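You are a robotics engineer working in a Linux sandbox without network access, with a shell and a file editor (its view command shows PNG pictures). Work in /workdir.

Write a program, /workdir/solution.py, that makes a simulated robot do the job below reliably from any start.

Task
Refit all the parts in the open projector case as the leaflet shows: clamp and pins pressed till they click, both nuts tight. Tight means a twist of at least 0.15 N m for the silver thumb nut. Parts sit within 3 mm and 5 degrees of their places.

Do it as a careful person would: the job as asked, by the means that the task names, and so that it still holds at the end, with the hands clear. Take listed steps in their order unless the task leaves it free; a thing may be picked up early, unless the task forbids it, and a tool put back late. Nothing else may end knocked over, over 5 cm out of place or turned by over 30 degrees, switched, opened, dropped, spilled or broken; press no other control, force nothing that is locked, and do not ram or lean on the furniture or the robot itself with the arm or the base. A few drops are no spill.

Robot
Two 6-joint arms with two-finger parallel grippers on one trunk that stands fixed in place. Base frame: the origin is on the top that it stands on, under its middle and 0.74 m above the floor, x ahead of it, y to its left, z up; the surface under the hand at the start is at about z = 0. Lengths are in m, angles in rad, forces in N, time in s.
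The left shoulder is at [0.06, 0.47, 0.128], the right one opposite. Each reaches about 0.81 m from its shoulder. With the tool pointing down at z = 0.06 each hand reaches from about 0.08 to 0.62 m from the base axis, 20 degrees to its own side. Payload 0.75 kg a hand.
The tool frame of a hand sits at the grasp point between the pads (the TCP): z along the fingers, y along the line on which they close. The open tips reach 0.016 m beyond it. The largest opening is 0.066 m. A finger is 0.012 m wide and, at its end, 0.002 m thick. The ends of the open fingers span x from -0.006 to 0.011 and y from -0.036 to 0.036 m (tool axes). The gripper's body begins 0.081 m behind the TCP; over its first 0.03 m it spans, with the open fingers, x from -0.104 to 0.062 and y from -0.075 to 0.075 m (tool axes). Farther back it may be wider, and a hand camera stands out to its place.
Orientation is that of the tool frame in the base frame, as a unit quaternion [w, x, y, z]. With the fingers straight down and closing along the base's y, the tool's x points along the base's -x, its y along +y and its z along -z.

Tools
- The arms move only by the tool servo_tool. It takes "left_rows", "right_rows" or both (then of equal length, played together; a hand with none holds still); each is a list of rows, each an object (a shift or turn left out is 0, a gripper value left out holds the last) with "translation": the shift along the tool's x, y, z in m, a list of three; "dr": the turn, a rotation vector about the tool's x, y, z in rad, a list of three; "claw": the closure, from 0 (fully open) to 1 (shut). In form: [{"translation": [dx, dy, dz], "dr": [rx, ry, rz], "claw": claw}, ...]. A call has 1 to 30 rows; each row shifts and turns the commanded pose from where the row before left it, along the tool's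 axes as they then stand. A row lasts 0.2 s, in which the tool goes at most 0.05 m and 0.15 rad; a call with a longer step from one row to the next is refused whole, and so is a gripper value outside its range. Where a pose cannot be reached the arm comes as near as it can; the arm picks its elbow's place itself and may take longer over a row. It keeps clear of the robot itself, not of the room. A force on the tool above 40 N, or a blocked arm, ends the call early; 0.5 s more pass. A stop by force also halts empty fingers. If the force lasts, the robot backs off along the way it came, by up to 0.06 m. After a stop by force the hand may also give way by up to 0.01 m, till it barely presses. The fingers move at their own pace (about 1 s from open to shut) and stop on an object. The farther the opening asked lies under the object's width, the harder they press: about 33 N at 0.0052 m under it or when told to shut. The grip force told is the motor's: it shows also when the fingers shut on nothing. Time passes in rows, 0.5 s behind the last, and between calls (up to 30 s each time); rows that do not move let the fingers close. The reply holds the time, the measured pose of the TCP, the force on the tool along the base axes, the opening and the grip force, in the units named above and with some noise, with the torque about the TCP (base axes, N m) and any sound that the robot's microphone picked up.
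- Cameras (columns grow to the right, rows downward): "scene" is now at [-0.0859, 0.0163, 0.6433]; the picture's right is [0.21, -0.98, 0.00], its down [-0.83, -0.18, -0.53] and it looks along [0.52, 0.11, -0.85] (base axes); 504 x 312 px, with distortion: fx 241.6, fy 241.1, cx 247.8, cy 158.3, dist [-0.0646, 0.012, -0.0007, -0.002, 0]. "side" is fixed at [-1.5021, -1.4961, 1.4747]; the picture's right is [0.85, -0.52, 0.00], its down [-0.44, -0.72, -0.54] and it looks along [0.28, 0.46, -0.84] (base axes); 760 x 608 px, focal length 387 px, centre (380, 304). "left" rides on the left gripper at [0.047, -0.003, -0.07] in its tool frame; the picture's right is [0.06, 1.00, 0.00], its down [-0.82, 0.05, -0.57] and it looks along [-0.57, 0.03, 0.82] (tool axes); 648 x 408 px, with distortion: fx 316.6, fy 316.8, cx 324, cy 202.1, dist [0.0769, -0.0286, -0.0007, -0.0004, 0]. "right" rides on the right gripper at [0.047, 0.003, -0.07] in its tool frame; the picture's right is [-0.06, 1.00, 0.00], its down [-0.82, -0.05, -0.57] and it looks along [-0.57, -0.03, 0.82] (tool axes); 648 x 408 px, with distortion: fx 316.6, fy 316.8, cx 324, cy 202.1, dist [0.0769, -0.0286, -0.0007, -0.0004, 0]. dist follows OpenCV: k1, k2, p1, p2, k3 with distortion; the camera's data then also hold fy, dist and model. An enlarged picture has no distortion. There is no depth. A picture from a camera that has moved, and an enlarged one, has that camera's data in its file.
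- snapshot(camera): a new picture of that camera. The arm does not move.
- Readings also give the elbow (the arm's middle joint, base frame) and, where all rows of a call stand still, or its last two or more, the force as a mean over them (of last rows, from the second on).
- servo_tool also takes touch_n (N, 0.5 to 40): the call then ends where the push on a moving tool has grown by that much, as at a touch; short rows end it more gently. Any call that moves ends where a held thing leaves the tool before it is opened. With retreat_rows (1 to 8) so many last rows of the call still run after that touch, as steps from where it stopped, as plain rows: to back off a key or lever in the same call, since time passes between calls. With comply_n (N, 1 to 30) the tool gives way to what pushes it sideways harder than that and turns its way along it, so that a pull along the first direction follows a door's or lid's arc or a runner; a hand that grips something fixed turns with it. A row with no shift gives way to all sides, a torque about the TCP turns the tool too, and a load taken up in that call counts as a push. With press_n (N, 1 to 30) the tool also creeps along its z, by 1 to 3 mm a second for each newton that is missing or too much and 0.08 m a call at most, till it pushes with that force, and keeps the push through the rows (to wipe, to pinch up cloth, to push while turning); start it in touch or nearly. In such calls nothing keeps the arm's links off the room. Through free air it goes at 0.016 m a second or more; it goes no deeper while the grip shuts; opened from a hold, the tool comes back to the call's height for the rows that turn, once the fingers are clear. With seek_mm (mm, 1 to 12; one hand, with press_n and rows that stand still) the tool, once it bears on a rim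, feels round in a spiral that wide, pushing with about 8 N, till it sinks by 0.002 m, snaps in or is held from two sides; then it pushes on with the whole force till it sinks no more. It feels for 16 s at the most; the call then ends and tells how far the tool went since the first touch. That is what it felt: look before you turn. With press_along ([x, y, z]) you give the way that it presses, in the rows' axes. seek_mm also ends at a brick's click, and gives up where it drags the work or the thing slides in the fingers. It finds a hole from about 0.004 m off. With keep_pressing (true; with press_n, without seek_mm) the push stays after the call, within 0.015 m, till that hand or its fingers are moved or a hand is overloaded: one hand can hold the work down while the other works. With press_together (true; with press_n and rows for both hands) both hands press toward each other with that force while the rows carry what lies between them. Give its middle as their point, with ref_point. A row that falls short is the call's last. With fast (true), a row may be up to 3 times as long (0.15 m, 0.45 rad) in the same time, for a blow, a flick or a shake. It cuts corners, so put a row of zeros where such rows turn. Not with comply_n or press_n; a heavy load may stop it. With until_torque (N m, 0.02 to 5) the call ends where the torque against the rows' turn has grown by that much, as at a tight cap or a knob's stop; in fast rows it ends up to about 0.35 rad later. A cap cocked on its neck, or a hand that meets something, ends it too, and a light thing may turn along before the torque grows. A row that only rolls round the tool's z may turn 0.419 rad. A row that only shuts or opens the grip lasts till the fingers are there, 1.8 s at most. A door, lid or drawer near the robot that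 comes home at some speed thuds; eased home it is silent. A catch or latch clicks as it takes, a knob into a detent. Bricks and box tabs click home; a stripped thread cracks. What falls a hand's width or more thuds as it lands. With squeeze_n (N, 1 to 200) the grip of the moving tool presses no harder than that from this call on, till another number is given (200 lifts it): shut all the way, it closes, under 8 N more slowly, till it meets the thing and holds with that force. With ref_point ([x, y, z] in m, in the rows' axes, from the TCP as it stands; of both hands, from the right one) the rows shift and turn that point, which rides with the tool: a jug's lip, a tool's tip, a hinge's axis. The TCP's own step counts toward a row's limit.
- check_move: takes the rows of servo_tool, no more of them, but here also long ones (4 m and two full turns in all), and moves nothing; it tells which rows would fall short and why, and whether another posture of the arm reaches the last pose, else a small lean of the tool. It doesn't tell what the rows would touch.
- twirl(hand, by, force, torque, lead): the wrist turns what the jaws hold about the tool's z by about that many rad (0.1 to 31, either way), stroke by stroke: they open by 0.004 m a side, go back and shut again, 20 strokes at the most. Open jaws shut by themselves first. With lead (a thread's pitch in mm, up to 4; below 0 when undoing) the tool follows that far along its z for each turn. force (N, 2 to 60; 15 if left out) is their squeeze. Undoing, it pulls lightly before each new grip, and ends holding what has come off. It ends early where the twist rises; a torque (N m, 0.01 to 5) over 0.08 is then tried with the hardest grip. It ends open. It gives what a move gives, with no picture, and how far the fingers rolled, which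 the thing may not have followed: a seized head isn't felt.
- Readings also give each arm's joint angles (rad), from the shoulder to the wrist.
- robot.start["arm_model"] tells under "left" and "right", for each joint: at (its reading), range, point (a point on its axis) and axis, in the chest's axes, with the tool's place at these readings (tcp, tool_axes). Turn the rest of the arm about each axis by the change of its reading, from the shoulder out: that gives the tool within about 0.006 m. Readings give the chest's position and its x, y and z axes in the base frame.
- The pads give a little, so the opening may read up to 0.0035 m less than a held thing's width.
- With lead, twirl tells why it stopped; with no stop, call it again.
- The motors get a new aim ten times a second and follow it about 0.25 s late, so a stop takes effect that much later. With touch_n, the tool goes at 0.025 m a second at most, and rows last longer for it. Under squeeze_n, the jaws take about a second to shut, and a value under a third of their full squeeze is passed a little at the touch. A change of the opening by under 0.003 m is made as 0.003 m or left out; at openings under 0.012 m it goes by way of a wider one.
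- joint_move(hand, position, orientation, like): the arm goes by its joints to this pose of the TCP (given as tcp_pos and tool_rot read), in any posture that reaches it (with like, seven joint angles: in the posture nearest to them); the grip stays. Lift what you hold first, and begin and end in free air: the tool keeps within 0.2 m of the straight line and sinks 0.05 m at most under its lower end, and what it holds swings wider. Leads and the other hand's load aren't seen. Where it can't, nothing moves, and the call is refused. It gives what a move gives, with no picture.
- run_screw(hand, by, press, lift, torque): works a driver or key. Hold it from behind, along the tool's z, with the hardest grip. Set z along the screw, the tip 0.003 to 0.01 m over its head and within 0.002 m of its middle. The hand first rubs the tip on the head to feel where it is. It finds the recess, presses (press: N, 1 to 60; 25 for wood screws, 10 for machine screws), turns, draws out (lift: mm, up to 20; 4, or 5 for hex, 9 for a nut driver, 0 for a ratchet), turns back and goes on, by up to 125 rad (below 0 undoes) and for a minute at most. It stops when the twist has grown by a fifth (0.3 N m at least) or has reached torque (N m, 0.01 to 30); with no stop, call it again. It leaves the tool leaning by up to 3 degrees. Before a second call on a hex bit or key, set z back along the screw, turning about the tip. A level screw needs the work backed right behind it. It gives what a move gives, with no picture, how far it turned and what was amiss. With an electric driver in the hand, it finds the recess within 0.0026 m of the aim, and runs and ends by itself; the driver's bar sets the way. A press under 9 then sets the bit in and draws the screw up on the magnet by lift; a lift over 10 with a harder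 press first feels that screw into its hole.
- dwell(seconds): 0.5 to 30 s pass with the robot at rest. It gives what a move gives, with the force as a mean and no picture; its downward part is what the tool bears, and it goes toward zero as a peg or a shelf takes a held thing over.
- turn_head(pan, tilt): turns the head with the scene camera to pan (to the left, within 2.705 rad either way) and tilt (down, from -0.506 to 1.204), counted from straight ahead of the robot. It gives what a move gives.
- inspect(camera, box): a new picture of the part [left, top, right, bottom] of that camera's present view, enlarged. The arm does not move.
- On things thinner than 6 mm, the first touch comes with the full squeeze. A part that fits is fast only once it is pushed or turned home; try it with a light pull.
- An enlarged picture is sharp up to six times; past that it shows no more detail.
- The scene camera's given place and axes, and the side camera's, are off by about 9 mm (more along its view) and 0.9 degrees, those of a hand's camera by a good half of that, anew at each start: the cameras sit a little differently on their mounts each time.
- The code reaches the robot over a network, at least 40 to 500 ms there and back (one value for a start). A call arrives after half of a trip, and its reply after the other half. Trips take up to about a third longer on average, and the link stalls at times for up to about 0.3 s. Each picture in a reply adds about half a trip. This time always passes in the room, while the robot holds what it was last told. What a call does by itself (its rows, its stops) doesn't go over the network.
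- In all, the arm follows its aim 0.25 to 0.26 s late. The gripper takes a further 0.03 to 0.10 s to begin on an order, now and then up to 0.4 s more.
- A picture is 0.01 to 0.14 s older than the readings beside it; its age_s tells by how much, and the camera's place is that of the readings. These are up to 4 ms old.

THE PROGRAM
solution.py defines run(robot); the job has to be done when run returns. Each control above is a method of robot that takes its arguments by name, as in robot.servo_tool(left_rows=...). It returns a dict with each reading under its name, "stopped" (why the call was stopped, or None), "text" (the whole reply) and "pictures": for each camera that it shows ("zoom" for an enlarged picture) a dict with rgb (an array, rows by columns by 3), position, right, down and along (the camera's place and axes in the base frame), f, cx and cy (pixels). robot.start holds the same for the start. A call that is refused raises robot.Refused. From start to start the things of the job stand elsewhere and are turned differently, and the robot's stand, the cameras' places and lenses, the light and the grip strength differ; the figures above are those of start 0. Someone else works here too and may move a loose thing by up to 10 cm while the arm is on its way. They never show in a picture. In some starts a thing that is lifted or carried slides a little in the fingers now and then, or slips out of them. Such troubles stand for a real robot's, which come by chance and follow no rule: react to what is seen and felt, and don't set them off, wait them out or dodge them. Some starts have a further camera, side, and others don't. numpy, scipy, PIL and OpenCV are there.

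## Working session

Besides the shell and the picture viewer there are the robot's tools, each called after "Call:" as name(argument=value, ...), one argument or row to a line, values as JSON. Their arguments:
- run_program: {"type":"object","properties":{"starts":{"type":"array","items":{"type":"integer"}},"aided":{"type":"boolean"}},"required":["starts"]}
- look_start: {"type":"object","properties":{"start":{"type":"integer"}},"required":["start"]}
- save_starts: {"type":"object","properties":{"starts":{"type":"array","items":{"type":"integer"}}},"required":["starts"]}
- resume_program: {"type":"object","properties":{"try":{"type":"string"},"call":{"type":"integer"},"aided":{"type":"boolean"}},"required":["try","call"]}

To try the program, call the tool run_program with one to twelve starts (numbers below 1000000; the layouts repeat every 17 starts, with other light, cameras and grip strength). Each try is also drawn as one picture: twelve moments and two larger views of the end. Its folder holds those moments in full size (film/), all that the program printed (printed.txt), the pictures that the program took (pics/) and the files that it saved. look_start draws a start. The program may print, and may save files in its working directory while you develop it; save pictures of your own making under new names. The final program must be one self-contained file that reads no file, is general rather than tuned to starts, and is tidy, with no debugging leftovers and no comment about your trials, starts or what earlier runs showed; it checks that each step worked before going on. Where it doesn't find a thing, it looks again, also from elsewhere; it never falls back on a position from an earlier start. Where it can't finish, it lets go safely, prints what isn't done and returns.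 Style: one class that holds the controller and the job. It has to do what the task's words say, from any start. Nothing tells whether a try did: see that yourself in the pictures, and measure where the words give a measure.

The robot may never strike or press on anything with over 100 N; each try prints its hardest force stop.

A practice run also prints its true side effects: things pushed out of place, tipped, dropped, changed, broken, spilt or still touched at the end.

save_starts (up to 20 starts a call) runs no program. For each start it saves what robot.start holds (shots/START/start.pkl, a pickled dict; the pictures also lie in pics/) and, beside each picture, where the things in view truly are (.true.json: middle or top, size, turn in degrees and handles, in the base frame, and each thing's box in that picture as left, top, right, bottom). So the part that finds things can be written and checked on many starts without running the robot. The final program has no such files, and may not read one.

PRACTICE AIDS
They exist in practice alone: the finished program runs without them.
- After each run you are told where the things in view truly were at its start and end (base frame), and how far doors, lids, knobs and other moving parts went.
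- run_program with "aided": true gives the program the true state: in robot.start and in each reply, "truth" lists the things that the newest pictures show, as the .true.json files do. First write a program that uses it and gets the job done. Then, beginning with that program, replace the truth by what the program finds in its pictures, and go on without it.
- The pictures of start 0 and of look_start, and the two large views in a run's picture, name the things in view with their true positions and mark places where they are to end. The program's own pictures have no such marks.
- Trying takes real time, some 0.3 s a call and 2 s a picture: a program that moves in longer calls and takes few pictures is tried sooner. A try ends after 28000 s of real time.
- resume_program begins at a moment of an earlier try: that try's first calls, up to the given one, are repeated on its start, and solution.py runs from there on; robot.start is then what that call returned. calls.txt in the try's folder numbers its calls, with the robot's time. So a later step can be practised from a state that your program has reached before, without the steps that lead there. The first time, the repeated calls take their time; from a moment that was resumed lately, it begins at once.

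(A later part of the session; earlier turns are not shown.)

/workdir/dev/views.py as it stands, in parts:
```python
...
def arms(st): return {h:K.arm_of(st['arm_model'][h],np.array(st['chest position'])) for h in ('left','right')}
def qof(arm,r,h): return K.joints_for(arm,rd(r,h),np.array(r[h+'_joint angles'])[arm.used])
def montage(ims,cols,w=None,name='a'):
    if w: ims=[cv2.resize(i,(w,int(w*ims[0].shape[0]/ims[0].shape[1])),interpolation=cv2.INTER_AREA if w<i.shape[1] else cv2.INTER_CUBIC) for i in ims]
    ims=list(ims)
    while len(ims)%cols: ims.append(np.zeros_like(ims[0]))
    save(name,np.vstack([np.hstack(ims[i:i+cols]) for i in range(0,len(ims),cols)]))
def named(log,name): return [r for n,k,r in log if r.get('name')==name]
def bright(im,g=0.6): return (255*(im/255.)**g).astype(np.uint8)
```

```bash
cd /workdir; cat dev/vision.py dev/kin.py
```

```text
from geom import *


# ---------------------------------------------------------------- pictures and models in them

def make_view(rgb, f, cx, cy, T):
    """A picture without distortion, taken from the camera pose T."""
    level = max(np.percentile(rgb[::4, ::4], 90), 40)
    light = np.log(cv2.GaussianBlur(rgb.astype(np.float32), (0, 0), 0.8) + np.float32(0.12 * level))
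    return Record(rgb=rgb, light=light, f=f, centre=np.array([cx, cy]), T=T,
                  size=np.array(rgb.shape[1::-1]), maps={})


def project(view, points):
    """Pixels of points given in the camera's frame."""
    return points[..., :2] / np.maximum(points[..., 2:], 1e-3) * view.f + view.centre


def pixels(view, points):
    return project(view, apply(inverse(view.T), points))


def rays(view, uv):
    uv = (np.asarray(uv, float) - view.centre) / view.f
    return np.concatenate([uv, np.ones_like(uv[..., :1])], -1) @ view.T[:3, :3].T


def on_level(view, uv, z):
    """Where the lines of sight through pixels reach the height z."""
    ray = rays(view, uv)
    return view.T[:3, 3] + ray * (z - view.T[2, 3]) / np.minimum(ray[..., 2:], -1e-3)


def cut_near(polygon, near):
    out = []
    for a, b in zip(polygon, np.roll(polygon, -1, 0)):
        if a[2] >= near:
            out.append(a)
        if (a[2] >= near) != (b[2] >= near):
            out.append(a + (b - a) * (near - a[2]) / (b[2] - a[2]))
    return np.array(out)


def render(view, things, under=None):
    """Draws (model, pose) pairs, over an earlier drawing if given. Face 0 is the background."""
    width, height = view.size
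    if under is None:
        face, nearness = np.zeros((height, width), np.int32), np.zeros((height, width), np.float32)
        normals, colours, owners = [np.array([[0, 0, 1.0]])], [np.full((1, 3), np.nan)], [[-1]]
    else:
        face, nearness = under.face.copy(), under.nearness.copy()
        normals, colours, owners = [under.normals], [under.colours], [np.full(len(under.normals), -1)]
    xs = ((np.arange(width) - view.centre[0]) / view.f).astype(np.float32)
    ys = ((np.arange(height) - view.centre[1]) / view.f).astype(np.float32)[:, None]
    firsts = []
    for index, (model, T) in enumerate(things):
        first = sum(map(len, normals))
        firsts.append(first)
        normals.append(model.normals @ T[:3, :3].T)
        colours.append(model.colours)
        owners.append(np.full(len(model.faces), index))
        M = inverse(view.T) @ T
        corners, facing = apply(M, model.corners), model.normals @ M[:3, :3].T
        offset = (facing * apply(M, model.anchors)).sum(1)
        uv = project(view, corners)
        low, high = (op.reduceat(np.c_[uv, corners[:, 2]][model.flat], model.starts) for op in (np.minimum, np.maximum))
        cut = low[:, 2] < 8
        inside = (high[:, :2] >= 0).all(1) & (low[:, :2] < view.size).all(1)
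        planes = (facing / np.minimum(offset, -1e-6)[:, None]).astype(np.float32)
        for k in np.flatnonzero((offset < -1e-3) & (high[:, 2] > 8) & (inside | cut)):
            outline = project(view, cut_near(corners[model.faces[k]], 8)) if cut[k] else uv[model.faces[k]]
            lo, hi = (outline.min(0), outline.max(0)) if cut[k] else (low[k], high[k])
            x0, y0 = max(int(lo[0]), 0), max(int(lo[1]), 0)
            x1, y1 = min(int(hi[0]) + 2, width), min(int(hi[1]) + 2, height)
            if x1 <= x0 or y1 <= y0:
                continue
            mask = np.zeros((y1 - y0, x1 - x0), np.uint8)
            cv2.fillPoly(mask, [((outline - (x0, y0)) * 16).astype(np.int32)], 1, shift=4)
            a, b, c = planes[k]
            depth = np.minimum(a * xs[x0:x1] + (b * ys[y0:y1] + c), np.float32(1 / max(low[k, 2], 8)))
            win = (mask > 0) & (depth > nearness[y0:y1, x0:x1])
            nearness[y0:y1, x0:x1][win] = depth[win]
            face[y0:y1, x0:x1][win] = first + k
    normals, colours = np.concatenate(normals), np.concatenate(colours)
    return Record(face=face, nearness=nearness, normals=normals, colours=colours, firsts=firsts,
                  owner=np.concatenate(owners), tone=np.log(colours * (0.7 + 0.3 * normals[:, 2:]) + 25))


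def outline(view, model, T, under=None, gap=4.0, drawn=None):
    """The points of a model's edges that should show in a view, about `gap` pixels apart."""
    drawn = drawn or render(view, [(model, T)], under)
    M = inverse(view.T) @ T
    front = (model.normals * (apply(inverse(M), np.zeros(3)) - model.anchors)).sum(1) > 0
    a, b = front[model.sides].T
    index = np.flatnonzero(np.where(model.sharp, a | b, a != b))
    points = apply(M, model.points[index])
    uv = project(view, points)
    keep = (points[:, 2] > 10) & (uv > 4).all(1) & (uv < view.size - 5).all(1)
    index, points, uv = index[keep], points[keep], uv[keep]
    along = (project(view, points + 0.01 * model.tangents[index] @ M[:3, :3].T) - uv) * 100
    across = unit(along)[:, ::-1] * (1, -1)
    faces, depths = [], []
    for side in (-1.6, 1.6):
        u, v = np.round(uv + side * across).astype(int).T
        faces.append(drawn.face[v, u])
        depths.append(1 / np.maximum(drawn.nearness[v, u], 1e-5) - points[:, 2])
    slack = 0.6 + 5 * points[:, 2] / view.f
    own = [(face[:, None] == model.sides[index] + drawn.firsts[0]).any(1) for face in faces]
    close = [(np.abs(depth) < slack) & (drawn.owner[face] == 0) for face, depth in zip(faces, depths)]
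    seen = (own[0] | own[1] | ((close[0] | close[1]) & ~model.sharp[index]))
    seen &= (own[0] | (depths[0] > -slack)) & (own[1] | (depths[1] > -slack))
    contrast = drawn.tone[faces[1]] - drawn.tone[faces[0]]
    differs = ((drawn.normals[faces[0]] * drawn.normals[faces[1]]).sum(1) < 0.95) \
        | ~(np.abs(contrast).max(1) < 0.1) | (np.abs(depths[0] - depths[1]) > 2 * slack)
    keep = np.flatnonzero(seen & differs & (np.linalg.norm(along, axis=1) > 0.2 * view.f / points[:, 2]))
    cell = np.c_[uv[keep] // gap, np.round(across[keep] * np.sign(across[keep] @ (1, 0.3))[:, None] * 1.5)]
    keep = keep[np.unique(cell @ (1e7, 1e3, 10, 1), return_index=True)[1]]
    return Record(index=index[keep], points=model.points[index[keep]], uv=uv[keep], across=across[keep],
                  contrast=np.nan_to_num(contrast[keep]), drawn=drawn)


def slopes(view, T, points, across):
    """How many pixels edge points move across their edges for a small step of the model."""
    M = inverse(view.T) @ T
    p = apply(M, points)
    pull = np.c_[across, -(across * p[:, :2]).sum(1) / p[:, 2]] * (view.f / p[:, 2:]) @ M[:3, :3]
    return np.c_[pull, np.cross(points, pull)]


def edges_near(view, line, reach, most=5):
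    """The strongest steps of brightness across each edge point: their offsets and strengths (0 to 1)."""
    offsets = np.arange(-reach - 2, reach + 3, dtype=np.float32)
    centre = line.uv[:, None] + offsets[:, None] * line.across[:, None]
    along = (line.across[:, ::-1] * (1, -1))[:, None]
    profile = sum(cv2.remap(view.light, (centre + t * along).astype(np.float32), None, cv2.INTER_LINEAR,
                            borderMode=cv2.BORDER_REPLICATE) for t in (-1.5, 0, 1.5)) / 3
    slope = (profile[:, 2:] - profile[:, :-2]) / 2
    size = np.sqrt((slope ** 2).mean(2))
    left, mid, right = size[:, :-2], size[:, 1:-1], size[:, 2:]
    place = offsets[2:-2] + 0.5 * (right - left) / np.maximum(2 * mid - left - right, 1e-6)
    agree = (unit(slope[:, 1:-1]) * unit(line.contrast)[:, None]).sum(2)
    sure = np.clip(np.linalg.norm(line.contrast, axis=1) / 0.4, 0, 1)[:, None]
    strength = mid ** 2 / (mid ** 2 + 0.022 ** 2) * (1 - 0.42 * sure * (1 - agree)) * ((mid >= left) & (mid > right))
    best = np.argsort(-strength * (1 - 0.3 * np.abs(offsets[2:-2]) / reach), 1)[:, :most]
    strength = np.take_along_axis(strength, best, 1)
    return np.take_along_axis(place, best, 1) * (strength > 0), strength


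def settle_edges(J, places, strengths, prior, drift, widths):
    """The step that lays edge points on the steps found near them, by annealed soft matching."""
    step, information = np.zeros(J.shape[1]), prior
    for width in widths:
        error = places - (J @ step)[:, None]
        match = strengths * np.exp(-0.5 * (error / width) ** 2)
        match /= match.sum(1, keepdims=True) + 0.25
        weight, pull = match.sum(1) / (width * 2) ** 2, (match * error).sum(1) / (width * 2) ** 2
        information = J.T @ (J * weight[:, None]) + prior
        step += np.linalg.solve(information, J.T @ pull - prior @ (drift + step))
    return step, information


def fit(views, model, T, covariance, reaches=(8, 4), unders=None, expected=None, gap=4.0):
    """Refines a model's pose on the edges in views. The pose is expected at `expected` (else T),
    with the given covariance in the model's frame."""
    expected = T if expected is None else expected
    prior = np.linalg.inv(covariance)
    for reach in reaches:
        rows = []
        for view, under in zip(views, unders or [None] * len(views)):
            line = outline(view, model, T, under, gap)
            if len(line.uv):
                rows.append((slopes(view, T, line.points, line.across), *edges_near(view, line, reach)))
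        if not rows:
            return Record(T=T, covariance=covariance, score=0.0, count=0)
        J, places, strengths = map(np.concatenate, zip(*rows))
        step, information = settle_edges(J, places, strengths, prior, step_of(inverse(expected) @ T),
                                         np.geomspace(reach / 2.2, 0.7, 14))
        T = T @ nudge(step)
    hit = (strengths * np.exp(-0.5 * ((places - (J @ step)[:, None]) / 0.9) ** 2)).max(1)
    return Record(T=T, covariance=np.linalg.inv(information), score=hit.mean(), count=len(hit))


def edge_maps(view, scale):
    """For 16 directions, how clearly the picture brightens that way at each of its `scale` times larger pixels."""
    if scale not in view.maps:
        gx, gy = (cv2.Sobel(view.light, cv2.CV_32F, *d, scale=1 / 8) for d in ((1, 0), (0, 1)))
        best = (gx ** 2 + gy ** 2).argmax(2)[..., None]
        gx, gy = (np.take_along_axis(g, best, 2)[..., 0] for g in (gx, gy))
        size = gx ** 2 + gy ** 2
        size, direction = size / (size + 0.03 ** 2), np.arctan2(gy, gx)
        maps = []
        for k in range(16):
            answer = size * np.maximum(np.cos(direction - np.float32(k * np.pi / 8)), 0) ** 8
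            answer = cv2.dilate(answer, np.ones((scale | 1, scale | 1)))[::scale, ::scale]
            maps.append(cv2.GaussianBlur(answer, (0, 0), 0.8))
        view.maps[scale] = np.array(maps)
    return view.maps[scale]


def slide(view, uv, across, contrast, reach, scale):
    """Scores of edge points for each shift up to `reach` pixels, in steps of `scale`."""
    maps, r = edge_maps(view, scale), int(reach / scale)
    sign = contrast.mean(1)
    bins = np.round(np.arctan2(across[:, 1], across[:, 0]) * 8 / np.pi + 8 * (sign < 0)).astype(int) % 16
    other = 1 - 0.8 * np.clip(np.abs(sign) / 0.25, 0, 1)
    total = np.zeros((2 * r + 1, 2 * r + 1), np.float32)
    for (u, v), k, weight in zip(np.round(uv / scale).astype(int), bins, other.astype(np.float32)):
        x0, x1, y0, y1 = max(u - r, 0), min(u + r + 1, maps.shape[2]), max(v - r, 0), min(v + r + 1, maps.shape[1])
        if x1 > x0 and y1 > y0:
            total[y0 - v + r:y1 - v + r, x0 - u + r:x1 - u + r] += \
                np.maximum(maps[k, y0:y1, x0:x1], weight * maps[k ^ 8, y0:y1, x0:x1])
    return total / max(len(uv), 1)


def slid(view, T, middle, by):
    """The pose T swung about the camera so that the pixel `middle` moves `by` so many pixels."""
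    a, b = unit(rays(view, middle)), unit(rays(view, middle + by))
    eye = view.T[:3, 3]
    return shift(*eye) @ pose(rotation_of(np.cross(a, b))) @ shift(*-eye) @ T
from geom import *


# ---------------------------------------------------------------- the arms

def arm_of(description, chest):
    """An arm's axes with all joints at zero, from the robot's description of it."""
    used = [i for i, axis in enumerate(description['axis']) if np.any(axis)]
    points = (np.array(description['point'])[used] + chest) * 1000
    axes, angles = unit(np.array(description['axis'])[used]), np.array(description['at'])[used]
    tool = shift(*(np.array(description['tcp']) + chest) * 1000)
    for j in range(6):
        back = shift(*points[j]) @ pose(rotation_of(-axes[j] * angles[j])) @ shift(*-points[j])
        points[j + 1:], axes[j + 1:], tool = apply(back, points[j + 1:]), axes[j + 1:] @ back[:3, :3].T, back @ tool
    return Record(used=used, signs=np.round(axes.sum(1)), limits=np.array(description['range'])[used],
                  shoulder=points[1], upper=points[2] - points[1], fore=points[4, 2] - points[2, 2],
                  reach=tool[2, 3] - points[4, 2])


def links(arm, q):
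    """The frames behind each of the six joints; the last one stands at the TCP."""
    offsets = (arm.shoulder, (0, 0, 0), arm.upper, (0, 0, arm.fore), (0, 0, 0), (0, 0, arm.reach))
    T, frames = np.eye(4), []
    for offset, axis, value in zip(offsets, (2, 1, 1, 2, 1, 2), q * arm.signs):
        c, s, (i, j) = np.cos(value), np.sin(value), ((axis + 1) % 3, (axis + 2) % 3)
        joint = shift(*offset)
        joint[i, i], joint[i, j], joint[j, i], joint[j, j] = c, -s, s, c
        T = T @ joint
        frames.append(T)
    return frames


def jacobian(arm, q):
    """The tool's step, in its own frame, for a turn of each joint."""
    frames = links(arm, q)
    back = inverse(frames[5])
    return np.array([adjoint(back @ T)[:, 3 + axis] for T, axis in zip(frames, (2, 1, 1, 2, 1, 2))]).T * arm.signs


def joints_for(arm, T, near=None):
    """Joint angles, elbow up, for a tool pose: those next to `near`, else with the wrist unflipped.
    They may lie beyond the limits; None if the pose is out of reach."""
    x, y, z = T[:3, 3] - arm.reach * T[:3, 2] - arm.shoulder
    out, upper = np.hypot(x, y), np.hypot(*arm.upper[::2])
    bend = (out ** 2 + z ** 2 - upper ** 2 - arm.fore ** 2) / (2 * upper * arm.fore)
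    if abs(bend) >= 1:
        return None
    bend, kink, waist = np.arccos(bend), np.arctan2(*arm.upper[::2]), np.arctan2(y, x)
    lean = np.arctan2(out, z) - np.arctan2(arm.fore * np.sin(bend), upper + arm.fore * np.cos(bend))
    R = rotation_of((0, -lean - bend, 0)) @ rotation_of((0, 0, -waist)) @ T[:3, :3]
    q = np.array([waist, lean - kink, bend + kink, np.arctan2(R[1, 2], R[0, 2]), np.arccos(np.clip(R[2, 2], -1, 1)),
                  np.arctan2(R[2, 1], -R[2, 0])]) * arm.signs
    if near is None:
        return q
    options = [near + (p - near + np.pi) % (2 * np.pi) - np.pi
               for p in (q, q * (1, 1, 1, 1, -1, 1) + (0, 0, 0, np.pi, 0, np.pi))]
    return min(options, key=lambda p: np.abs(p - near).sum())


def gravity_loads(arm, q):
    """Rough torques of the arm's own weight about its joints, in N m."""
    frames = links(arm, q)
    masses = ((1, arm.upper * (0.3, 0, 0.7), 0.8), (2, (0, 0, 120), 0.7), (3, (0, 0, -30), 0.4),
              (5, (-5, 0, -110), 0.9))
    loads = np.zeros(6)
    for link, centre, mass in masses:
        place = apply(frames[link], centre)
        for j, axis in enumerate((2, 1, 1, 2, 1, 2)[:link + 1]):
            lever = place - frames[j][:3, 3]
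            loads[j] += (lever[0] * frames[j][1, axis] - lever[1] * frames[j][0, axis]) * mass * 0.00981
    return loads * arm.signs
```

```bash
cd /workdir; cat dev/base.py dev/views.py dev/bundle.py dev/dev2.py dev/casemodel.py
```

```text
import numpy as np, pickle, time, os
from scipy.spatial.transform import Rotation as Rot
np.set_printoptions(precision=4,suppress=True,linewidth=160)
def pose(R=None,p=(0,0,0)):
    T=np.eye(4)
    if R is not None: T[:3,:3]=R
    T[:3,3]=p; return T
def inv(T):
    return pose(T[:3,:3].T,-T[:3,:3].T@T[:3,3])
def rv(v): return Rot.from_rotvec(v).as_matrix()
def lg(R): return Rot.from_matrix(R).as_rotvec()
def Rx(a): return rv([np.radians(a),0,0])
def Ry(a): return rv([0,np.radians(a),0])
def Rz(a): return rv([0,0,np.radians(a)])
DOWN=np.diag([-1.,1,-1])
def read(r,h):
    q=r[h+'_tool_rot']; return pose(Rot.from_quat([q[1],q[2],q[3],q[0]]).as_matrix(),r[h+'_tcp_pos'])
class Dev:
    def __init__(s,robot):
        s.robot=robot; s.r=robot.start; s.cmd={h:read(s.r,h) for h in ('left','right')}; s.log=[]; s.n=0
        s.log.append(('start',{},robot.start))
    def call(s,name,**kw):
        t=time.time(); r=getattr(s.robot,name)(**kw); s.n+=1
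        if 'time_s' in r: s.r=r
        s.log.append((name,kw,dict(r,wall=time.time()-t,state={k:v for k,v in s.r.items() if k not in('pictures','truth')},cmd={h:c.copy() for h,c in s.cmd.items()})))
        return r
    def rows(s,h,T,step=0.04,turn=0.14,claw=None,hold=0):
        A=s.cmd[h]; d=T[:3,3]-A[:3,3]; w=lg(A[:3,:3].T@T[:3,:3])
        n=max(1,int(np.ceil(max(np.linalg.norm(d)/step,np.linalg.norm(w)/turn)-1e-9)))
        rows=[]; R=A[:3,:3]
        for i in range(n):
            row={'translation':(R.T@d/n).tolist(),'dr':(w/n).tolist()}
            if claw is not None: row['claw']=claw
            rows.append(row); R=R@rv(w/n)
        return rows+[{'translation':[0,0,0]}]*hold
    def move(s,h,T,step=0.04,turn=0.14,claw=None,hold=0,**kw):
        rows=s.rows(h,T,step,turn,claw,hold); s.cmd[h]=T.copy()
        for i in range(0,len(rows),30):
            r=s.call('servo_tool',**{h+'_rows':rows[i:i+30]},**kw)
            if r['stopped']: print('STOPPED',r['stopped']); break
        return r
    def err(s,h):
        M=read(s.r,h); C=s.cmd[h]
        return (M[:3,3]-C[:3,3])*1000, np.degrees(lg(M[:3,:3]@C[:3,:3].T))
    def tiles(s,cam,box,nx,ny):
        out=[]
        w=(box[2]-box[0])/nx; h=(box[3]-box[1])/ny
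        for j in range(ny):
            for i in range(nx):
                out.append(s.call('inspect',camera=cam,box=[int(box[0]+i*w),int(box[1]+j*h),int(box[0]+(i+1)*w),int(box[1]+(j+1)*h)]))
        return out
    def save(s,name='log.pkl'):
        pickle.dump(s.log,open(name,'wb'))
def cam_pose(p):
    R=np.array([p['right'],p['down'],p['along']]).T
    U,_,V=np.linalg.svd(R); return pose(U@V,p['position'])
def look_pose(d,h,eye,target,yaw):
    """tool pose that puts the camera at eye, with target at picture row 100, camera heading yaw"""
    TC=inv(read(d.log[0][2],h))@cam_pose(d.log[0][2]['pictures'][h])
    return TC
from base import *
import cv2
def stitch(tiles):
    f=np.median([t['f'] for t in tiles])
    lo=np.min([[-t['cx']/t['f'],-t['cy']/t['f']] for t in tiles],0); hi=np.max([[(t['rgb'].shape[1]-t['cx'])/t['f'],(t['rgb'].shape[0]-t['cy'])/t['f']] for t in tiles],0)
    W,H=((hi-lo)*f).astype(int); cx,cy=-lo*f
    out=np.zeros((H,W,3),np.uint8)
    for t in tiles:
        s=f/t['f']; M=np.array([[s,0,cx-s*t['cx']+0.5*s-0.5],[0,s,cy-s*t['cy']+0.5*s-0.5]])
        im=cv2.warpAffine(t['rgb'],M,(W,H),flags=cv2.INTER_CUBIC,borderMode=cv2.BORDER_REPLICATE); m=cv2.warpAffine(np.ones(t['rgb'].shape[:2],np.uint8),M,(W,H),flags=cv2.INTER_NEAREST)
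        out[m>0]=im[m>0]
    return dict(tiles[0],rgb=out,f=f,cx=cx,cy=cy)
def groups(log):
    G=[];cur=[]
    for name,kw,r in log:
        if name=='inspect':
            if cur and cur[-1][0]!=kw['camera']: G.append(cur);cur=[]
            cur.append((kw['camera'],r))
        elif cur: G.append(cur);cur=[]
    if cur: G.append(cur)
    return G
def save(name,rgb): cv2.imwrite('/workdir/v/'+name+'.png',rgb[:,:,::-1])
import vision as V
def toview(p,W=np.eye(4)):
    C=cam_pose(p); C[:3,3]*=1000
    return V.make_view(p['rgb'],p['f'],p['cx']-0.5,p['cy']-0.5,inv(W)@C)
def overlay(view,things,under=None,k=1,rgb=None,col=(0,255,0),gap=3):
    im=cv2.resize(view.rgb,None,fx=k,fy=k,interpolation=cv2.INTER_CUBIC) if rgb is None else rgb
    for m,T in things:
        l=V.outline(view,m,T,under,gap=gap)
        for u in l.uv:
            x,y=np.round((u+.5)*k-.5).astype(int); im[y:y+1+(k>2),x:x+1+(k>2)]=col
    return im
import geom as Gm, kin as K
def rd(r,h):
    T=read(r,h); T[:3,3]*=1000; return T
def arms(st): return {h:K.arm_of(st['arm_model'][h],np.array(st['chest position'])) for h in ('left','right')}
def qof(arm,r,h): return K.joints_for(arm,rd(r,h),np.array(r[h+'_joint angles'])[arm.used])
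def montage(ims,cols,w=None,name='a'):
    if w: ims=[cv2.resize(i,(w,int(w*ims[0].shape[0]/ims[0].shape[1])),interpolation=cv2.INTER_AREA if w<i.shape[1] else cv2.INTER_CUBIC) for i in ims]
    ims=list(ims)
    while len(ims)%cols: ims.append(np.zeros_like(ims[0]))
    save(name,np.vstack([np.hstack(ims[i:i+cols]) for i in range(0,len(ims),cols)]))
def named(log,name): return [r for n,k,r in log if r.get('name')==name]
def bright(im,g=0.6): return (255*(im/255.)**g).astype(np.uint8)
from views import *
from geom import *
def coarse(v,m,T,under,reach=120,rolls=(-6,-3,0,3,6),scales=(0.94,1,1.06),scale=6):
    l=V.outline(v,m,T,under,gap=14); mid=l.uv.mean(0); out=[]
    for a in rolls:
        for s in scales:
            R=Rz(a)[:2,:2]
            sc=V.slide(v,(l.uv-mid)@R.T*s+mid,l.across@R.T,l.contrast,reach,scale)
            j,i=np.unravel_index(sc.argmax(),sc.shape); out.append((sc.max(),a,s,(np.array([i,j])-len(sc)//2)*scale))
    out.sort(key=lambda o:-o[0]); best=None
    for sc,a,s,by in out[:2]:
        P=apply(inverse(v.T)@T,l.points); uv=(l.uv-mid)@Rz(a)[:2,:2].T*s+mid+by
        K=np.array([[v.f,0,v.centre[0]],[0,v.f,v.centre[1]],[0,0,1]])
        ok,r,t=cv2.solvePnP(P,uv,K,None,np.zeros(3),np.zeros(3),True)
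        T2=v.T@pose(rotation_of(r),t.ravel())@inverse(v.T)@T
        r=V.fit([v],m,T2,spread(20,5),reaches=(24,16,10,5),unders=[under],gap=6)
        if best is None or r.score>best.score: best=r
    return best
def bundle(fn,P,free,views,poses,unders,reaches=(10,7,5,4,4),sig=2.0,pose_cov=None,shared=False,sigs={}):
    P=dict(P); poses=list(poses); n=len(free); nv=1 if shared else len(views)
    for reach in reaches:
        m=build(fn(**P),0.7)
        dV=[(np.concatenate([c for c,_,_ in fn(**{**P,k:P[k]+0.01})])-m.corners)/0.01 for k in free]
        dV=np.array(dV).reshape(n,-1,3)
        Js,Pl,St=[],[],[]
        for i,(v,T,u) in enumerate(zip(views,poses,unders)):
            l=V.outline(v,m,T,u,gap=5)
            if not len(l.uv): continue
            Jp=V.slopes(v,T,l.points,l.across)
            e=m.ends[l.index]; s=m.share[l.index][:,None]
            dP=dV[:,e[:,0]]*(1-s)+dV[:,e[:,1]]*s
            J=np.zeros((len(Jp),n+6*nv)); J[:,:n]=(dP*Jp[:,:3]).sum(2).T; k=0 if shared else i; J[:,n+6*k:n+6*k+6]=Jp
            p,s=V.edges_near(v,l,reach); Js.append(J);Pl.append(p);St.append(s)
        J=np.concatenate(Js);Pl_=np.concatenate(Pl);St_=np.concatenate(St)
        pc=np.diag(spread(10,3) if pose_cov is None else pose_cov)
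        prior=np.diag(np.r_[[1/sigs.get(k,sig)**2 for k in free],np.tile(1/pc,nv)])
        x,I=V.settle_edges(J,Pl_,St_,prior,np.zeros(len(prior)),np.geomspace(reach/2.2,0.7,14))
        for k,d in zip(free,x): P[k]+=d
        poses=[T@nudge(x[n+6*(0 if shared else i):][:6]) for i,T in enumerate(poses)]
        hit=(St_*np.exp(-.5*((Pl_-(J@x)[:,None])/.9)**2)).max(1)
        print('reach',reach,'score %.3f'%hit.mean(),len(hit))
    sd=np.sqrt(np.diag(np.linalg.inv(I)))
    print(' '.join(f'{k}={P[k]:.2f}'+('?' if s>0.15 else '') for k,s in zip(free,sd)))
    return P,poses
from views import *
from geom import *
class Dev2(Dev):
    def __init__(s,robot):
        super().__init__(robot); s.arm=arms(robot.start); s.qc={h:qof(s.arm[h],s.r,h) for h in s.arm}
        s.TC={}
        for h in s.arm:
            C=cam_pose(robot.start['pictures'][h]); C[:3,3]*=1000; s.TC[h]=inverse(rd(s.r,h))@C
    def q(s,h): return qof(s.arm[h],s.r,h)
    def fk(s,h,q): return K.links(s.arm[h],q)[5]
    def ik(s,h,T):
        a=s.arm[h]; q=K.joints_for(a,T,np.array([0,0,1.5,0,1.5,0]))
        if q is None or (q<a.limits[:,0]+.08).any() or (q>a.limits[:,1]-.08).any() or q[1]<-0.45 or q[4]<0.25: return None
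        return q
    def goq(s,h,q,claw=None,hold=0,speed=1,**kw):
        q0=s.qc[h]; n=1
        while True:
            Ts=[s.fk(h,q0+(q-q0)*i/n) for i in range(n+1)]; st=np.array([step_of(inverse(a)@b) for a,b in zip(Ts,Ts[1:])])
            if np.linalg.norm(st[:,:3],axis=1).max()<45*speed and np.linalg.norm(st[:,3:],axis=1).max()<.14*speed: break
            n+=1
        rows=[{'translation':(x[:3]/1000).tolist(),'dr':x[3:].tolist(),**({} if claw is None else {'claw':claw})} for x in st]+[{'translation':[0,0,0]}]*hold
        s.qc[h]=q.copy()
        for i in range(0,len(rows),30):
            r=s.call('servo_tool',**{h+'_rows':rows[i:i+30]},**kw); s.log[-1][2]['qc']=q.copy()
            if r['stopped']: print('STOPPED',r['stopped']); s.qc[h]=s.q(h); break
        return r
    def go(s,h,T,**kw):
        q=s.ik(h,T)
        if q is None: return None
        return s.goq(h,q,**kw)
    def aim(s,h,p,rad,cam=None):
        q=apply(inverse(rd(s.r,h)@s.TC[h]),p); u=q[:2]/q[2]*316+[324,202]; w=rad/q[2]*316
        b=[int(np.clip(x,0,m)) for x,m in zip([u[0]-w*1.5,u[1]-w,u[0]+w*1.5,u[1]+w],(648,408,648,408))]
        return s.call('inspect',camera=h,box=b)
D4=pose(DOWN)
from geom import *
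G=(185,183,178)
P0=dict(floor=3,rc=1,rcz=2,bc=1,bcz=1.5,z0=0,X0=-160,X1=160,Y0=-118,Y1=118,barm2=7,stc=0.8,wall=3,rim=26,W=160,D=118,gap0=66,gap1=132,t=3,cx=1,cz=2,
 s0=-46.5,pitch=24,sy=56,sw=3.5,sl=29.5,sarm=5.5,sh=25,
 mx=98,my=56,mw=3.5,ml=36.5,marm=5.5,mh=25,ma=45,
 lx=-138,ly=57,lw=15.5,ll=26.5,lh=14,fx=-89,fw=22.5,fl=26.5,fh=14,
 ax=-147.5,ay=-15.5,aw=4.5,al=26.5,aarm=5.5,ah=25,nx=-114.5,ny=-15.5,nw=8,nl=25.5,narm=5.5,nh=25,
 r1x=-132,r2x=-78,ry=-83,ri=18.5,ro=21,rh=12,
 px=-2.5,py=-94.5,pw=3.5,pl=29.5,parm=4,ph=21,
 bx=-5,by=-44,bw=46.5,bl=26.5,barm=10,bh=29,bs=7.5,bsh=22,bossx=36,bossr=7.5,bossh=22,bossi=3,
 gx=100.5,gy=-20.5,gw=3.5,gl=27.5,garm=5,gh=22,
 kx=100.5,ky=-73,kd=28,kw=3.5,kl=8.5,kh=14,
 qx=100,qy=-95,qw=12,ql=4,qh=7,
 ox=-9.5,oy=57,odx=42.5,ody=42,orad=4,oh=58,ux=-10,uy=57,ud=47,ur=7,uh=58,ustud=2.5,utop=76)
def case_shape(**kw):
    p=Record(**{**P0,**kw}); z=p.floor-0.01
    def wall(d,a,b,h,axis):
        return prism([(d,z),(d+p.t,z),(d+p.t,h),(d+p.cx,h),(d,h-p.cz)],axis,a,b,G)
    def slot(x,y,w,l,arm,h,a=0):
        s=wall(l,-w-p.t,w+p.t,h,'x')+mirrored(wall(w,l-arm,l,h,'y'),'x')
        return moved(mirrored(s,'y'),shift(x,y,0)@turn('z',a))
    def frame(x,y,w,l,h):
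        return moved(mirrored(wall(l,-w-p.t,w+p.t,h,'x'),'y')+mirrored(wall(w,-l,l,h,'y'),'x'),shift(x,y,0))
    W,D,t=p.W,p.D,p.wall
    X0,X1,Y0,Y1=p.X0,p.X1,p.Y0,p.Y1
    s=box(X0,X1,Y0,Y1,p.z0,p.floor,G)+box(X1-t,X1,Y0+t,Y1-t,z,p.rim,G)+box(X0,X0+t,Y0+t,Y1-t,z,p.rim,G)+box(X0,X1,Y1-t,Y1,z,p.rim,G)
    s+=box(X0,p.gap0,Y0,Y0+t,z,p.rim,G)+box(p.gap1,X1,Y0,Y0+t,z,p.rim,G)
    for i in range(4): s+=slot(p.s0+i*p.pitch,p.sy,p.sw,p.sl,p.sarm,p.sh)
    s+=slot(p.mx,p.my,p.mw,p.ml,p.marm,p.mh,p.ma)+frame(p.lx,p.ly,p.lw,p.ll,p.lh)+frame(p.fx,p.ly,p.fw,p.fl,p.fh)
    s+=slot(p.ax,p.ay,p.aw,p.al,p.aarm,p.ah)+slot(p.nx,p.ny,p.nw,p.nl,p.narm,p.nh)
    for x in (p.r1x,p.r2x): s+=lathe([(p.ri,z),(p.ro,z),(p.ro,p.rh),(p.ri+p.rc,p.rh),(p.ri,p.rh-p.rcz)],G,(x,p.ry),hollow=True)
    s+=slot(p.px,p.py,p.pw,p.pl,p.parm,p.ph,90)+slot(p.gx,p.gy,p.gw,p.gl,p.garm,p.gh,90)
    c=wall(p.bw,p.bl-p.barm2,p.bl+p.t,p.bh,'y')+wall(p.bl,p.bw-p.barm,p.bw,p.bh,'x')+box(p.bw-p.bs,p.bw,p.bl-p.bs,p.bl,z,p.bsh,G)
    s+=moved(mirrored(mirrored(c,'y')+lathe([(p.bossi,z),(p.bossr,z),(p.bossr,p.bossh),(p.bossi+p.bc,p.bossh),(p.bossi,p.bossh-p.bcz)],G,(p.bossx,0),hollow=True),'x'),shift(p.bx,p.by,0))
    for k in (-1,1): s+=frame(p.kx+k*p.kd,p.ky,p.kw,p.kl,p.kh)
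    s+=box(p.qx-p.qw,p.qx+p.qw,p.qy-p.ql,p.qy+p.ql,z,p.qh,G)
    s+=moved(mirrored(mirrored(rod(p.orad,z,p.oh,G,(p.odx,p.ody),sides=16),'x'),'y'),shift(p.ox,p.oy,0))
    s+=moved(mirrored(rod(p.ur,z,p.uh,G,(0,p.ud))+lathe([(p.ustud,p.uh-.01),(p.ustud,p.utop-p.stc),(p.ustud-p.stc,p.utop)],(np.nan,)*3,(0,p.ud),sides=16),'y'),shift(p.ux,p.uy,0))
    return s
```

```bash
cd /workdir; cat runs/008_start6/solution.py; cat runs/007_start6/solution.py; ls runs/007_start6 v shots/6 shots/6/pics; python3 -c "
import pickle;P,po=pickle.load(open('dev/casefit.pkl','rb'));print({k:round(v,2) for k,v in P.items()})"
```

```text
import sys; sys.path.insert(0,'/workdir/dev')
from dev2 import *
def run(robot):
    d=Dev2(robot)
    try: job(d)
    finally: d.save()
def job(d):
    d.go('left',shift(350,170,200)@D4); q=d.qc['left'].copy()
    for j in range(6):
        for s in [1]*8+[-1]*16+[1]*8:
            q[j]+=np.radians(0.2)*s; d.goq('left',q.copy()); d.log[-1][2]['name']='fric'
    # the left gripper seen by the right camera
    d.go('left',shift(330,110,200)@D4)
    T=shift(340,-130,250)@turn('z',90)@D4@turn('y',-35)
    print(d.go('right',T,hold=2) is not None)
    for yaw,tilt,claw in ((0,0,0),(-45,0,0),(-90,0,0),(-135,0,0),(-180,0,0),(-90,0,0.5),(-90,0,1),(-90,-30,0),(-90,30,0),(0,0,0),(45,0,0),(90,0,0)):
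        if d.go('left',shift(330,110,200)@turn('z',yaw)@D4@turn('y',tilt),claw=claw,hold=5):
            d.call('inspect',camera='right',box=[160,0,488,206]); d.log[-1][2]['name']='grip'
            d.call('inspect',camera='right',box=[160,150,488,356]); d.log[-1][2]['name']='grip2'
import sys; sys.path.insert(0,'/workdir/dev')
from dev2 import *
def run(robot):
    d=Dev2(robot)
    try: job(d)
    finally: d.save()
def job(d):
    def view(h,name,p,az,el,dist,rad):
        a=np.radians(el); dirn=Rz(az)@[np.cos(a),0,-np.sin(a)]
        R=Rz(az)@DOWN@Ry(el-74)
        T=pose(R,np.array(p)-dist*dirn-R@d.TC[h][:3,3])
        if T[2,3]<100: T[:3,3]-=dirn*(100-T[2,3])/np.sin(a)
        if d.ik(h,T) is None: print('skip',name,az,el); return
        d.go(h,T,hold=2)
        d.aim(h,p,rad); d.log[-1][2]['name']=name
    L=[('lamp',(438,418,25),50),('power',(504,486,10),48),('fan',(496,585,25),48),('mirror',(330,462,34),55),('filter',(342,549,33),48),('green',(239,430,34),48),('red',(257,560,34),48)]
    R=[('barrel',(294,-57,35),70),('clamp',(128,65,8),55),('nut',(135,-70,5),28),('cover',(451,-64,10),75),('pin',(412,-172,7),26),('speaker',(628,-232,12),35),('main',(436,-343,9),58)]
    for h,parts in (('left',L),('right',R)):
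        for name,p,rad in parts:
            sh=np.array([60,470 if h=='left' else -470]); base=np.degrees(np.arctan2(*(np.array(p[:2])-sh)[::-1]))
            for az,el in [(0,88),(-35,58),(-90,58),(-150,62),(-35,75),(35,58),(90,58),(150,62)]:
                view(h,name,p,base+az,el,170,rad)
        d.go(h,shift(300,470 if h=='left' else -470,250)@D4)
    for az,el in ((-60,88),(-120,70),(-170,65),(-60,75),(0,70),(40,65)):
        view('left','funnel',(109,324,24),az,el,190,50)
    d.go('left',shift(300,200,220)@D4)
    # gripper from the scene camera
    for yaw in (0,-90,-135,-45,30):
        for claw in (0,):
            if d.go('left',shift(300,120,250)@turn('z',yaw)@D4@turn('y',-20),claw=claw,hold=2):
                d.call('inspect',camera='scene',box=[110,0,330,140]); d.log[-1][2]['name']='grip'
    d.go('left',shift(250,0,130)@D4)
    for claw in (0,0.3,0.6,0.8,0.9,1):
        d.call('servo_tool',left_rows=[{'claw':claw}]+[{}]*3); print(claw,d.r['left_finger_gap'],d.r['left_gripper_force'])
        d.call('inspect',camera='left',box=[0,0,648,408]); d.log[-1][2]['name']='fingers'
    rng=np.random.default_rng(0)
    for T in (shift(350,150,200)@D4,shift(400,450,200)@D4):
        d.go('left',T,claw=0); q0=d.qc['left'].copy(); off=np.zeros(6)
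        for i in range(70):
            off=off*0.9+rng.normal(size=6)*rng.choice([0.15,0.4,1.2],6)
            d.goq('left',q0+np.radians(off)); d.log[-1][2]['name']='fric'
runs/007_start6:
calls.txt
film
film.png
log.pkl
pics
printed.txt
solution.py

shots/6:
pics
start.pkl

shots/6/pics:
000_left.json
000_left.png
000_left.true.json
000_right.json
000_right.png
000_right.true.json
000_scene.json
000_scene.png
000_scene.true.json
000_side.json
000_side.png
000_side.true.json

v:
a.png
b.png
m0.png
m1.png
m2.png
o0.png
o1.png
o10.png
o11.png
o12.png
o13.png
o14.png
o15.png
o16.png
o2.png
o3.png
o4.png
o5.png
o6.png
o7.png
o8.png
o9.png
s0.png
s1.png
s10.png
s11.png
s12.png
s13.png
s14.png
s15.png
s16.png
s2.png
s3.png
s4.png
s5.png
s6.png
s7.png
s8.png
s9.png
{'floor': 3, 'rc': np.float64(0.93), 'rcz': np.float64(0.71), 'bc': np.float64(-0.05), 'bcz': np.float64(1.12), 'z0': np.float64(-1.66), 'X0': np.float64(-159.87), 'X1': np.float64(159.93), 'Y0': np.float64(-117.9), 'Y1': np.float64(117.93), 'barm2': np.float64(7.97), 'stc': np.float64(1.02), 'wall': np.float64(2.85), 'rim': np.float64(22.43), 'W': 160, 'D': 118, 'gap0': np.float64(67.45), 'gap1': np.float64(132.25), 't': np.float64(3.08), 'cx': np.float64(1.18), 'cz': np.float64(2.01), 's0': np.float64(-45.03), 'pitch': 24, 'sy': 55, 'sw': np.float64(3.46), 'sl': np.float64(29.5), 'sarm': np.float64(5.98), 'sh': np.float64(25.02), 'mx': np.float64(99.99), 'my': np.float64(55.0), 'mw': np.float64(3.42), 'ml': np.float64(36.47), 'marm': np.float64(5.96), 'mh': np.float64(25.01), 'ma': np.float64(45.0), 'lx': np.float64(-133.01), 'ly': np.float64(54.99), 'lw': np.float64(15.48), 'll': np.float64(26.5), 'lh': np.float64(15.05), 'fx': np.float64(-87.05), 'fw': np.float64(22.48), 'fl': np.float64(26.49), 'fh': np.float64(13.02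), 'ax': np.float64(-144.99), 'ay': np.float64(-17.97), 'aw': np.float64(4.46), 'al': np.float64(26.45), 'aarm': np.float64(5.99), 'ah': np.float64(23.12), 'nx': np.float64(-112.0), 'ny': np.float64(-17.98), 'nw': np.float64(7.95), 'nl': np.float64(25.43), 'narm': np.float64(5.99), 'nh': np.float64(21.11), 'r1x': np.float64(-130.94), 'r2x': np.float64(-77.91), 'ry': np.float64(-84.94), 'ri': np.float64(18.64), 'ro': np.float64(21.9), 'rh': np.float64(11.89), 'px': np.float64(-5.0), 'py': np.float64(-93.93), 'pw': np.float64(4.43), 'pl': np.float64(29.47), 'parm': np.float64(3.99), 'ph': np.float64(19.05), 'bx': -5, 'by': np.float64(-45.95), 'bw': np.float64(46.46), 'bl': np.float64(26.45), 'barm': np.float64(9.96), 'bh': np.float64(28.08), 'bs': np.float64(7.85), 'bsh': np.float64(22.75), 'bossx': np.float64(36.0), 'bossr': np.float64(7.53), 'bossh': np.float64(22.52), 'bossi': np.float64(2.71), 'gx': np.float64(99.98), 'gy': np.float64(-21.97), 'gw': np.float64(3.45), 'gl': np.float64(27.47), 'garm': np.float64(5.0), 'gh': np.float64(21.04), 'kx': np.float64(99.93), 'ky': np.float64(-74.99), 'kd': np.float64(27.48), 'kw': np.float64(2.95), 'kl': np.float64(8.46), 'kh': np.float64(15.03), 'qx': np.float64(100.08), 'qy': np.float64(-95.97), 'qw': np.float64(11.8), 'ql': np.float64(3.87), 'qh': np.float64(8.65), 'ox': np.float64(-8.03), 'oy': np.float64(54.99), 'odx': np.float64(42.03), 'ody': np.float64(42.04), 'orad': np.float64(3.97), 'oh': np.float64(56.02), 'ux': np.float64(-9.02), 'uy': np.float64(55.02), 'ud': np.float64(47.03), 'ur': np.float64(6.98), 'uh': np.float64(56.08), 'ustud': np.float64(2.53), 'utop': np.float64(71.06)}
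```

View /workdir/start0/pics/000_scene.png

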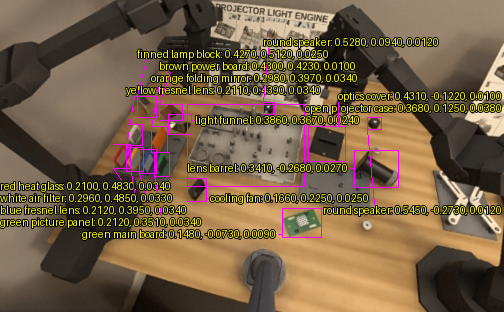

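```bash
cd /workdir/dev; cat > t9.py <<'E'
from dev2 import *
log=pickle.load(open('../runs/008_start6/log.pkl','rb')); A=arms(log[0][2]); a=A['left']
F=named(log,'fric')
qc=np.array([r['qc'] for r in F]); qm=np.array([qof(a,r,'left') for r in F])
print(np.degrees(qc[0]))
for j in range(6):
    s=slice(32*j,32*j+32); print('joint',j)
    print(' cmd',np.round(np.degrees(qc[s,j]-qc[-1,j]),2).tolist())
    print(' meas',np.round(np.degrees(qm[s,j]-qc[-1,j]),2).tolist())
    print(' others range',np.round(np.degrees(np.ptp(qm[s],axis=0)),2))
print(F[3]['text'])
print([round(r['time_s'],2) for r in F[:10]])
G=[r['pictures']['zoom']['rgb'] for n,k,r in log if r.get('name') in('grip','grip2')]
print(len(G))
ims=[np.vstack([bright(G[i]),bright(G[i+1])[110:]]) for i in range(0,len(G),2)]
montage(ims,4,w=480,name='a')
E
python3 t9.py
```

```text
[46.1615 11.3408 80.7391  0.     87.9201 45.9615]
joint 0
 cmd [0.2, 0.4, 0.6, 0.8, 1.0, 1.2, 1.4, 1.6, 1.4, 1.2, 1.0, 0.8, 0.6, 0.4, 0.2, 0.0, -0.2, -0.4, -0.6, -0.8, -1.0, -1.2, -1.4, -1.6, -1.4, -1.2, -1.0, -0.8, -0.6, -0.4, -0.2, 0.0]
 meas [0.2, 0.42, 0.49, 0.66, 0.81, 1.01, 1.27, 1.44, 1.45, 1.33, 1.3, 1.19, 1.05, 0.77, 0.59, 0.11, 0.04, -0.14, -0.4, -0.46, -0.68, -0.84, -1.0, -1.38, -1.38, -1.36, -1.04, -0.88, -0.51, -0.37, -0.3, -0.09]
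 others range [2.83 0.31 0.91 0.24 0.75 0.53]
joint 1
 cmd [0.2, 0.4, 0.6, 0.8, 1.0, 1.2, 1.4, 1.6, 1.4, 1.2, 1.0, 0.8, 0.6, 0.4, 0.2, 0.0, -0.2, -0.4, -0.6, -0.8, -1.0, -1.2, -1.4, -1.6, -1.4, -1.2, -1.0, -0.8, -0.6, -0.4, -0.2, 0.0]
 meas [0.41, 0.54, 0.54, 0.84, 0.86, 1.02, 1.16, 1.69, 1.73, 1.77, 1.73, 1.7, 1.72, 1.75, 1.61, 1.24, 1.24, 0.61, 0.58, 0.59, 0.23, 0.17, -0.01, -0.14, -0.13, -0.06, -0.14, -0.21, -0.24, -0.17, -0.17, -0.11]
 others range [0.36 2.01 0.37 0.24 0.64 0.34]
joint 2
 cmd [0.2, 0.4, 0.6, 0.8, 1.0, 1.2, 1.4, 1.6, 1.4, 1.2, 1.0, 0.8, 0.6, 0.4, 0.2, 0.0, -0.2, -0.4, -0.6, -0.8, -1.0, -1.2, -1.4, -1.6, -1.4, -1.2, -1.0, -0.8, -0.6, -0.4, -0.2, 0.0]
 meas [-0.01, 0.17, 0.17, 0.28, 0.5, 1.11, 1.19, 1.39, 1.37, 1.05, 1.0, 0.71, 0.39, 0.17, 0.1, 0.06, 0.0, -0.12, -0.13, -0.49, -0.51, -0.77, -1.16, -1.39, -1.43, -1.43, -1.25, -1.16, -1.08, -0.62, -0.48, -0.22]
 others range [0.12 0.52 2.81 0.25 0.66 0.23]
joint 3
 cmd [0.2, 0.4, 0.6, 0.8, 1.0, 1.2, 1.4, 1.6, 1.4, 1.2, 1.0, 0.8, 0.6, 0.4, 0.2, 0.0, -0.2, -0.4, -0.6, -0.8, -1.0, -1.2, -1.4, -1.6, -1.4, -1.2, -1.0, -0.8, -0.6, -0.4, -0.2, 0.0]
 meas [-0.56, -0.07, 0.01, 0.01, 0.41, 0.5, 0.57, 0.57, 0.58, 0.58, 0.66, 0.17, 0.17, 0.17, -0.07, -0.07, -0.47, -0.56, -0.96, -0.96, -1.21, -1.21, -1.61, -2.01, -2.01, -1.85, -1.85, -1.45, -1.45, -0.96, -1.04, -1.04]
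 others range [0.2  0.17 0.31 2.67 0.56 0.36]
joint 4
 cmd [0.2, 0.4, 0.6, 0.8, 1.0, 1.2, 1.4, 1.6, 1.4, 1.2, 1.0, 0.8, 0.6, 0.4, 0.2, 0.0, -0.2, -0.4, -0.6, -0.8, -1.0, -1.2, -1.4, -1.6, -1.4, -1.2, -1.0, -0.8, -0.6, -0.4, -0.2, 0.0]
 meas [0.18, 0.22, 0.46, 0.61, 0.83, 1.11, 1.4, 1.42, 1.42, 1.67, 1.61, 0.84, 0.82, 0.82, 0.19, 0.18, 0.18, -0.34, -0.34, -0.33, -0.87, -0.99, -0.99, -1.5, -1.51, -1.18, -1.18, -0.66, -0.67, -0.44, -0.44, -0.03]
 others range [0.1  0.14 0.24 0.58 3.18 0.32]
joint 5
 cmd [0.2, 0.4, 0.6, 0.8, 1.0, 1.2, 1.4, 1.6, 1.4, 1.2, 1.0, 0.8, 0.6, 0.4, 0.2, 0.0, -0.2, -0.4, -0.6, -0.8, -1.0, -1.2, -1.4, -1.6, -1.4, -1.2, -1.0, -0.8, -0.6, -0.4, -0.2, 0.0]
 meas [0.26, 0.26, 0.47, 0.47, 0.47, 1.17, 1.16, 1.43, 1.59, 1.59, 1.17, 1.12, 0.84, 0.84, 0.6, 0.6, 0.14, -0.1, -0.69, -0.68, -0.69, -1.03, -1.06, -1.05, -1.06, -1.06, -1.06, -0.92, -0.93, -0.93, -0.75, 0.27]
 others range [0.1  0.12 0.39 0.32 0.65 2.65]
time_s: 6.1
left_tcp_pos: [0.3472, 0.1684, 0.1974]
left_tool_rot: [0.0, 0.005, 1.0, 0.006]
left_ft_force: [-3.6, 4.5, -2.9]
left_moment: [-0.11, -0.16, -0.05]
left_finger_gap: 0.0659
left_gripper_force: 0.0
left_joint angles: [0.815, 0.202, 0.0, 1.412, -0.009, 1.536, 0.803]
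left_elbow: [0.1411, 0.384, 0.41]
right_tcp_pos: [0.3955, -0.47, 0.2033]
right_tool_rot: [-0.006, -0.002, 1.0, -0.001]
right_ft_force: [1.6, 0.6, 1.2]
right_moment: [-0.05, 0.05, -0.02]
right_finger_gap: 0.0659
right_gripper_force: 0.0
right_joint angles: [0.0, -0.066, 0.0, 1.731, -0.002, 1.491, -0.003]
right_elbow: [0.1, -0.4699, 0.4311]
left joints allow a turn about the tool's z of: [3.84, -2.269]
chest position: [0.0, -0.0001, 0.1281]
chest axes: [[1.0, 0.0, 0.0], [0.0, 1.0, 0.0], [0.0, 0.0, 1.0]]
head pan, tilt: [0.145, 0.948]
[3.4, 4.3, 5.2, 6.1, 7.1, 8.0, 8.9, 9.8, 10.7, 11.7]
22
```

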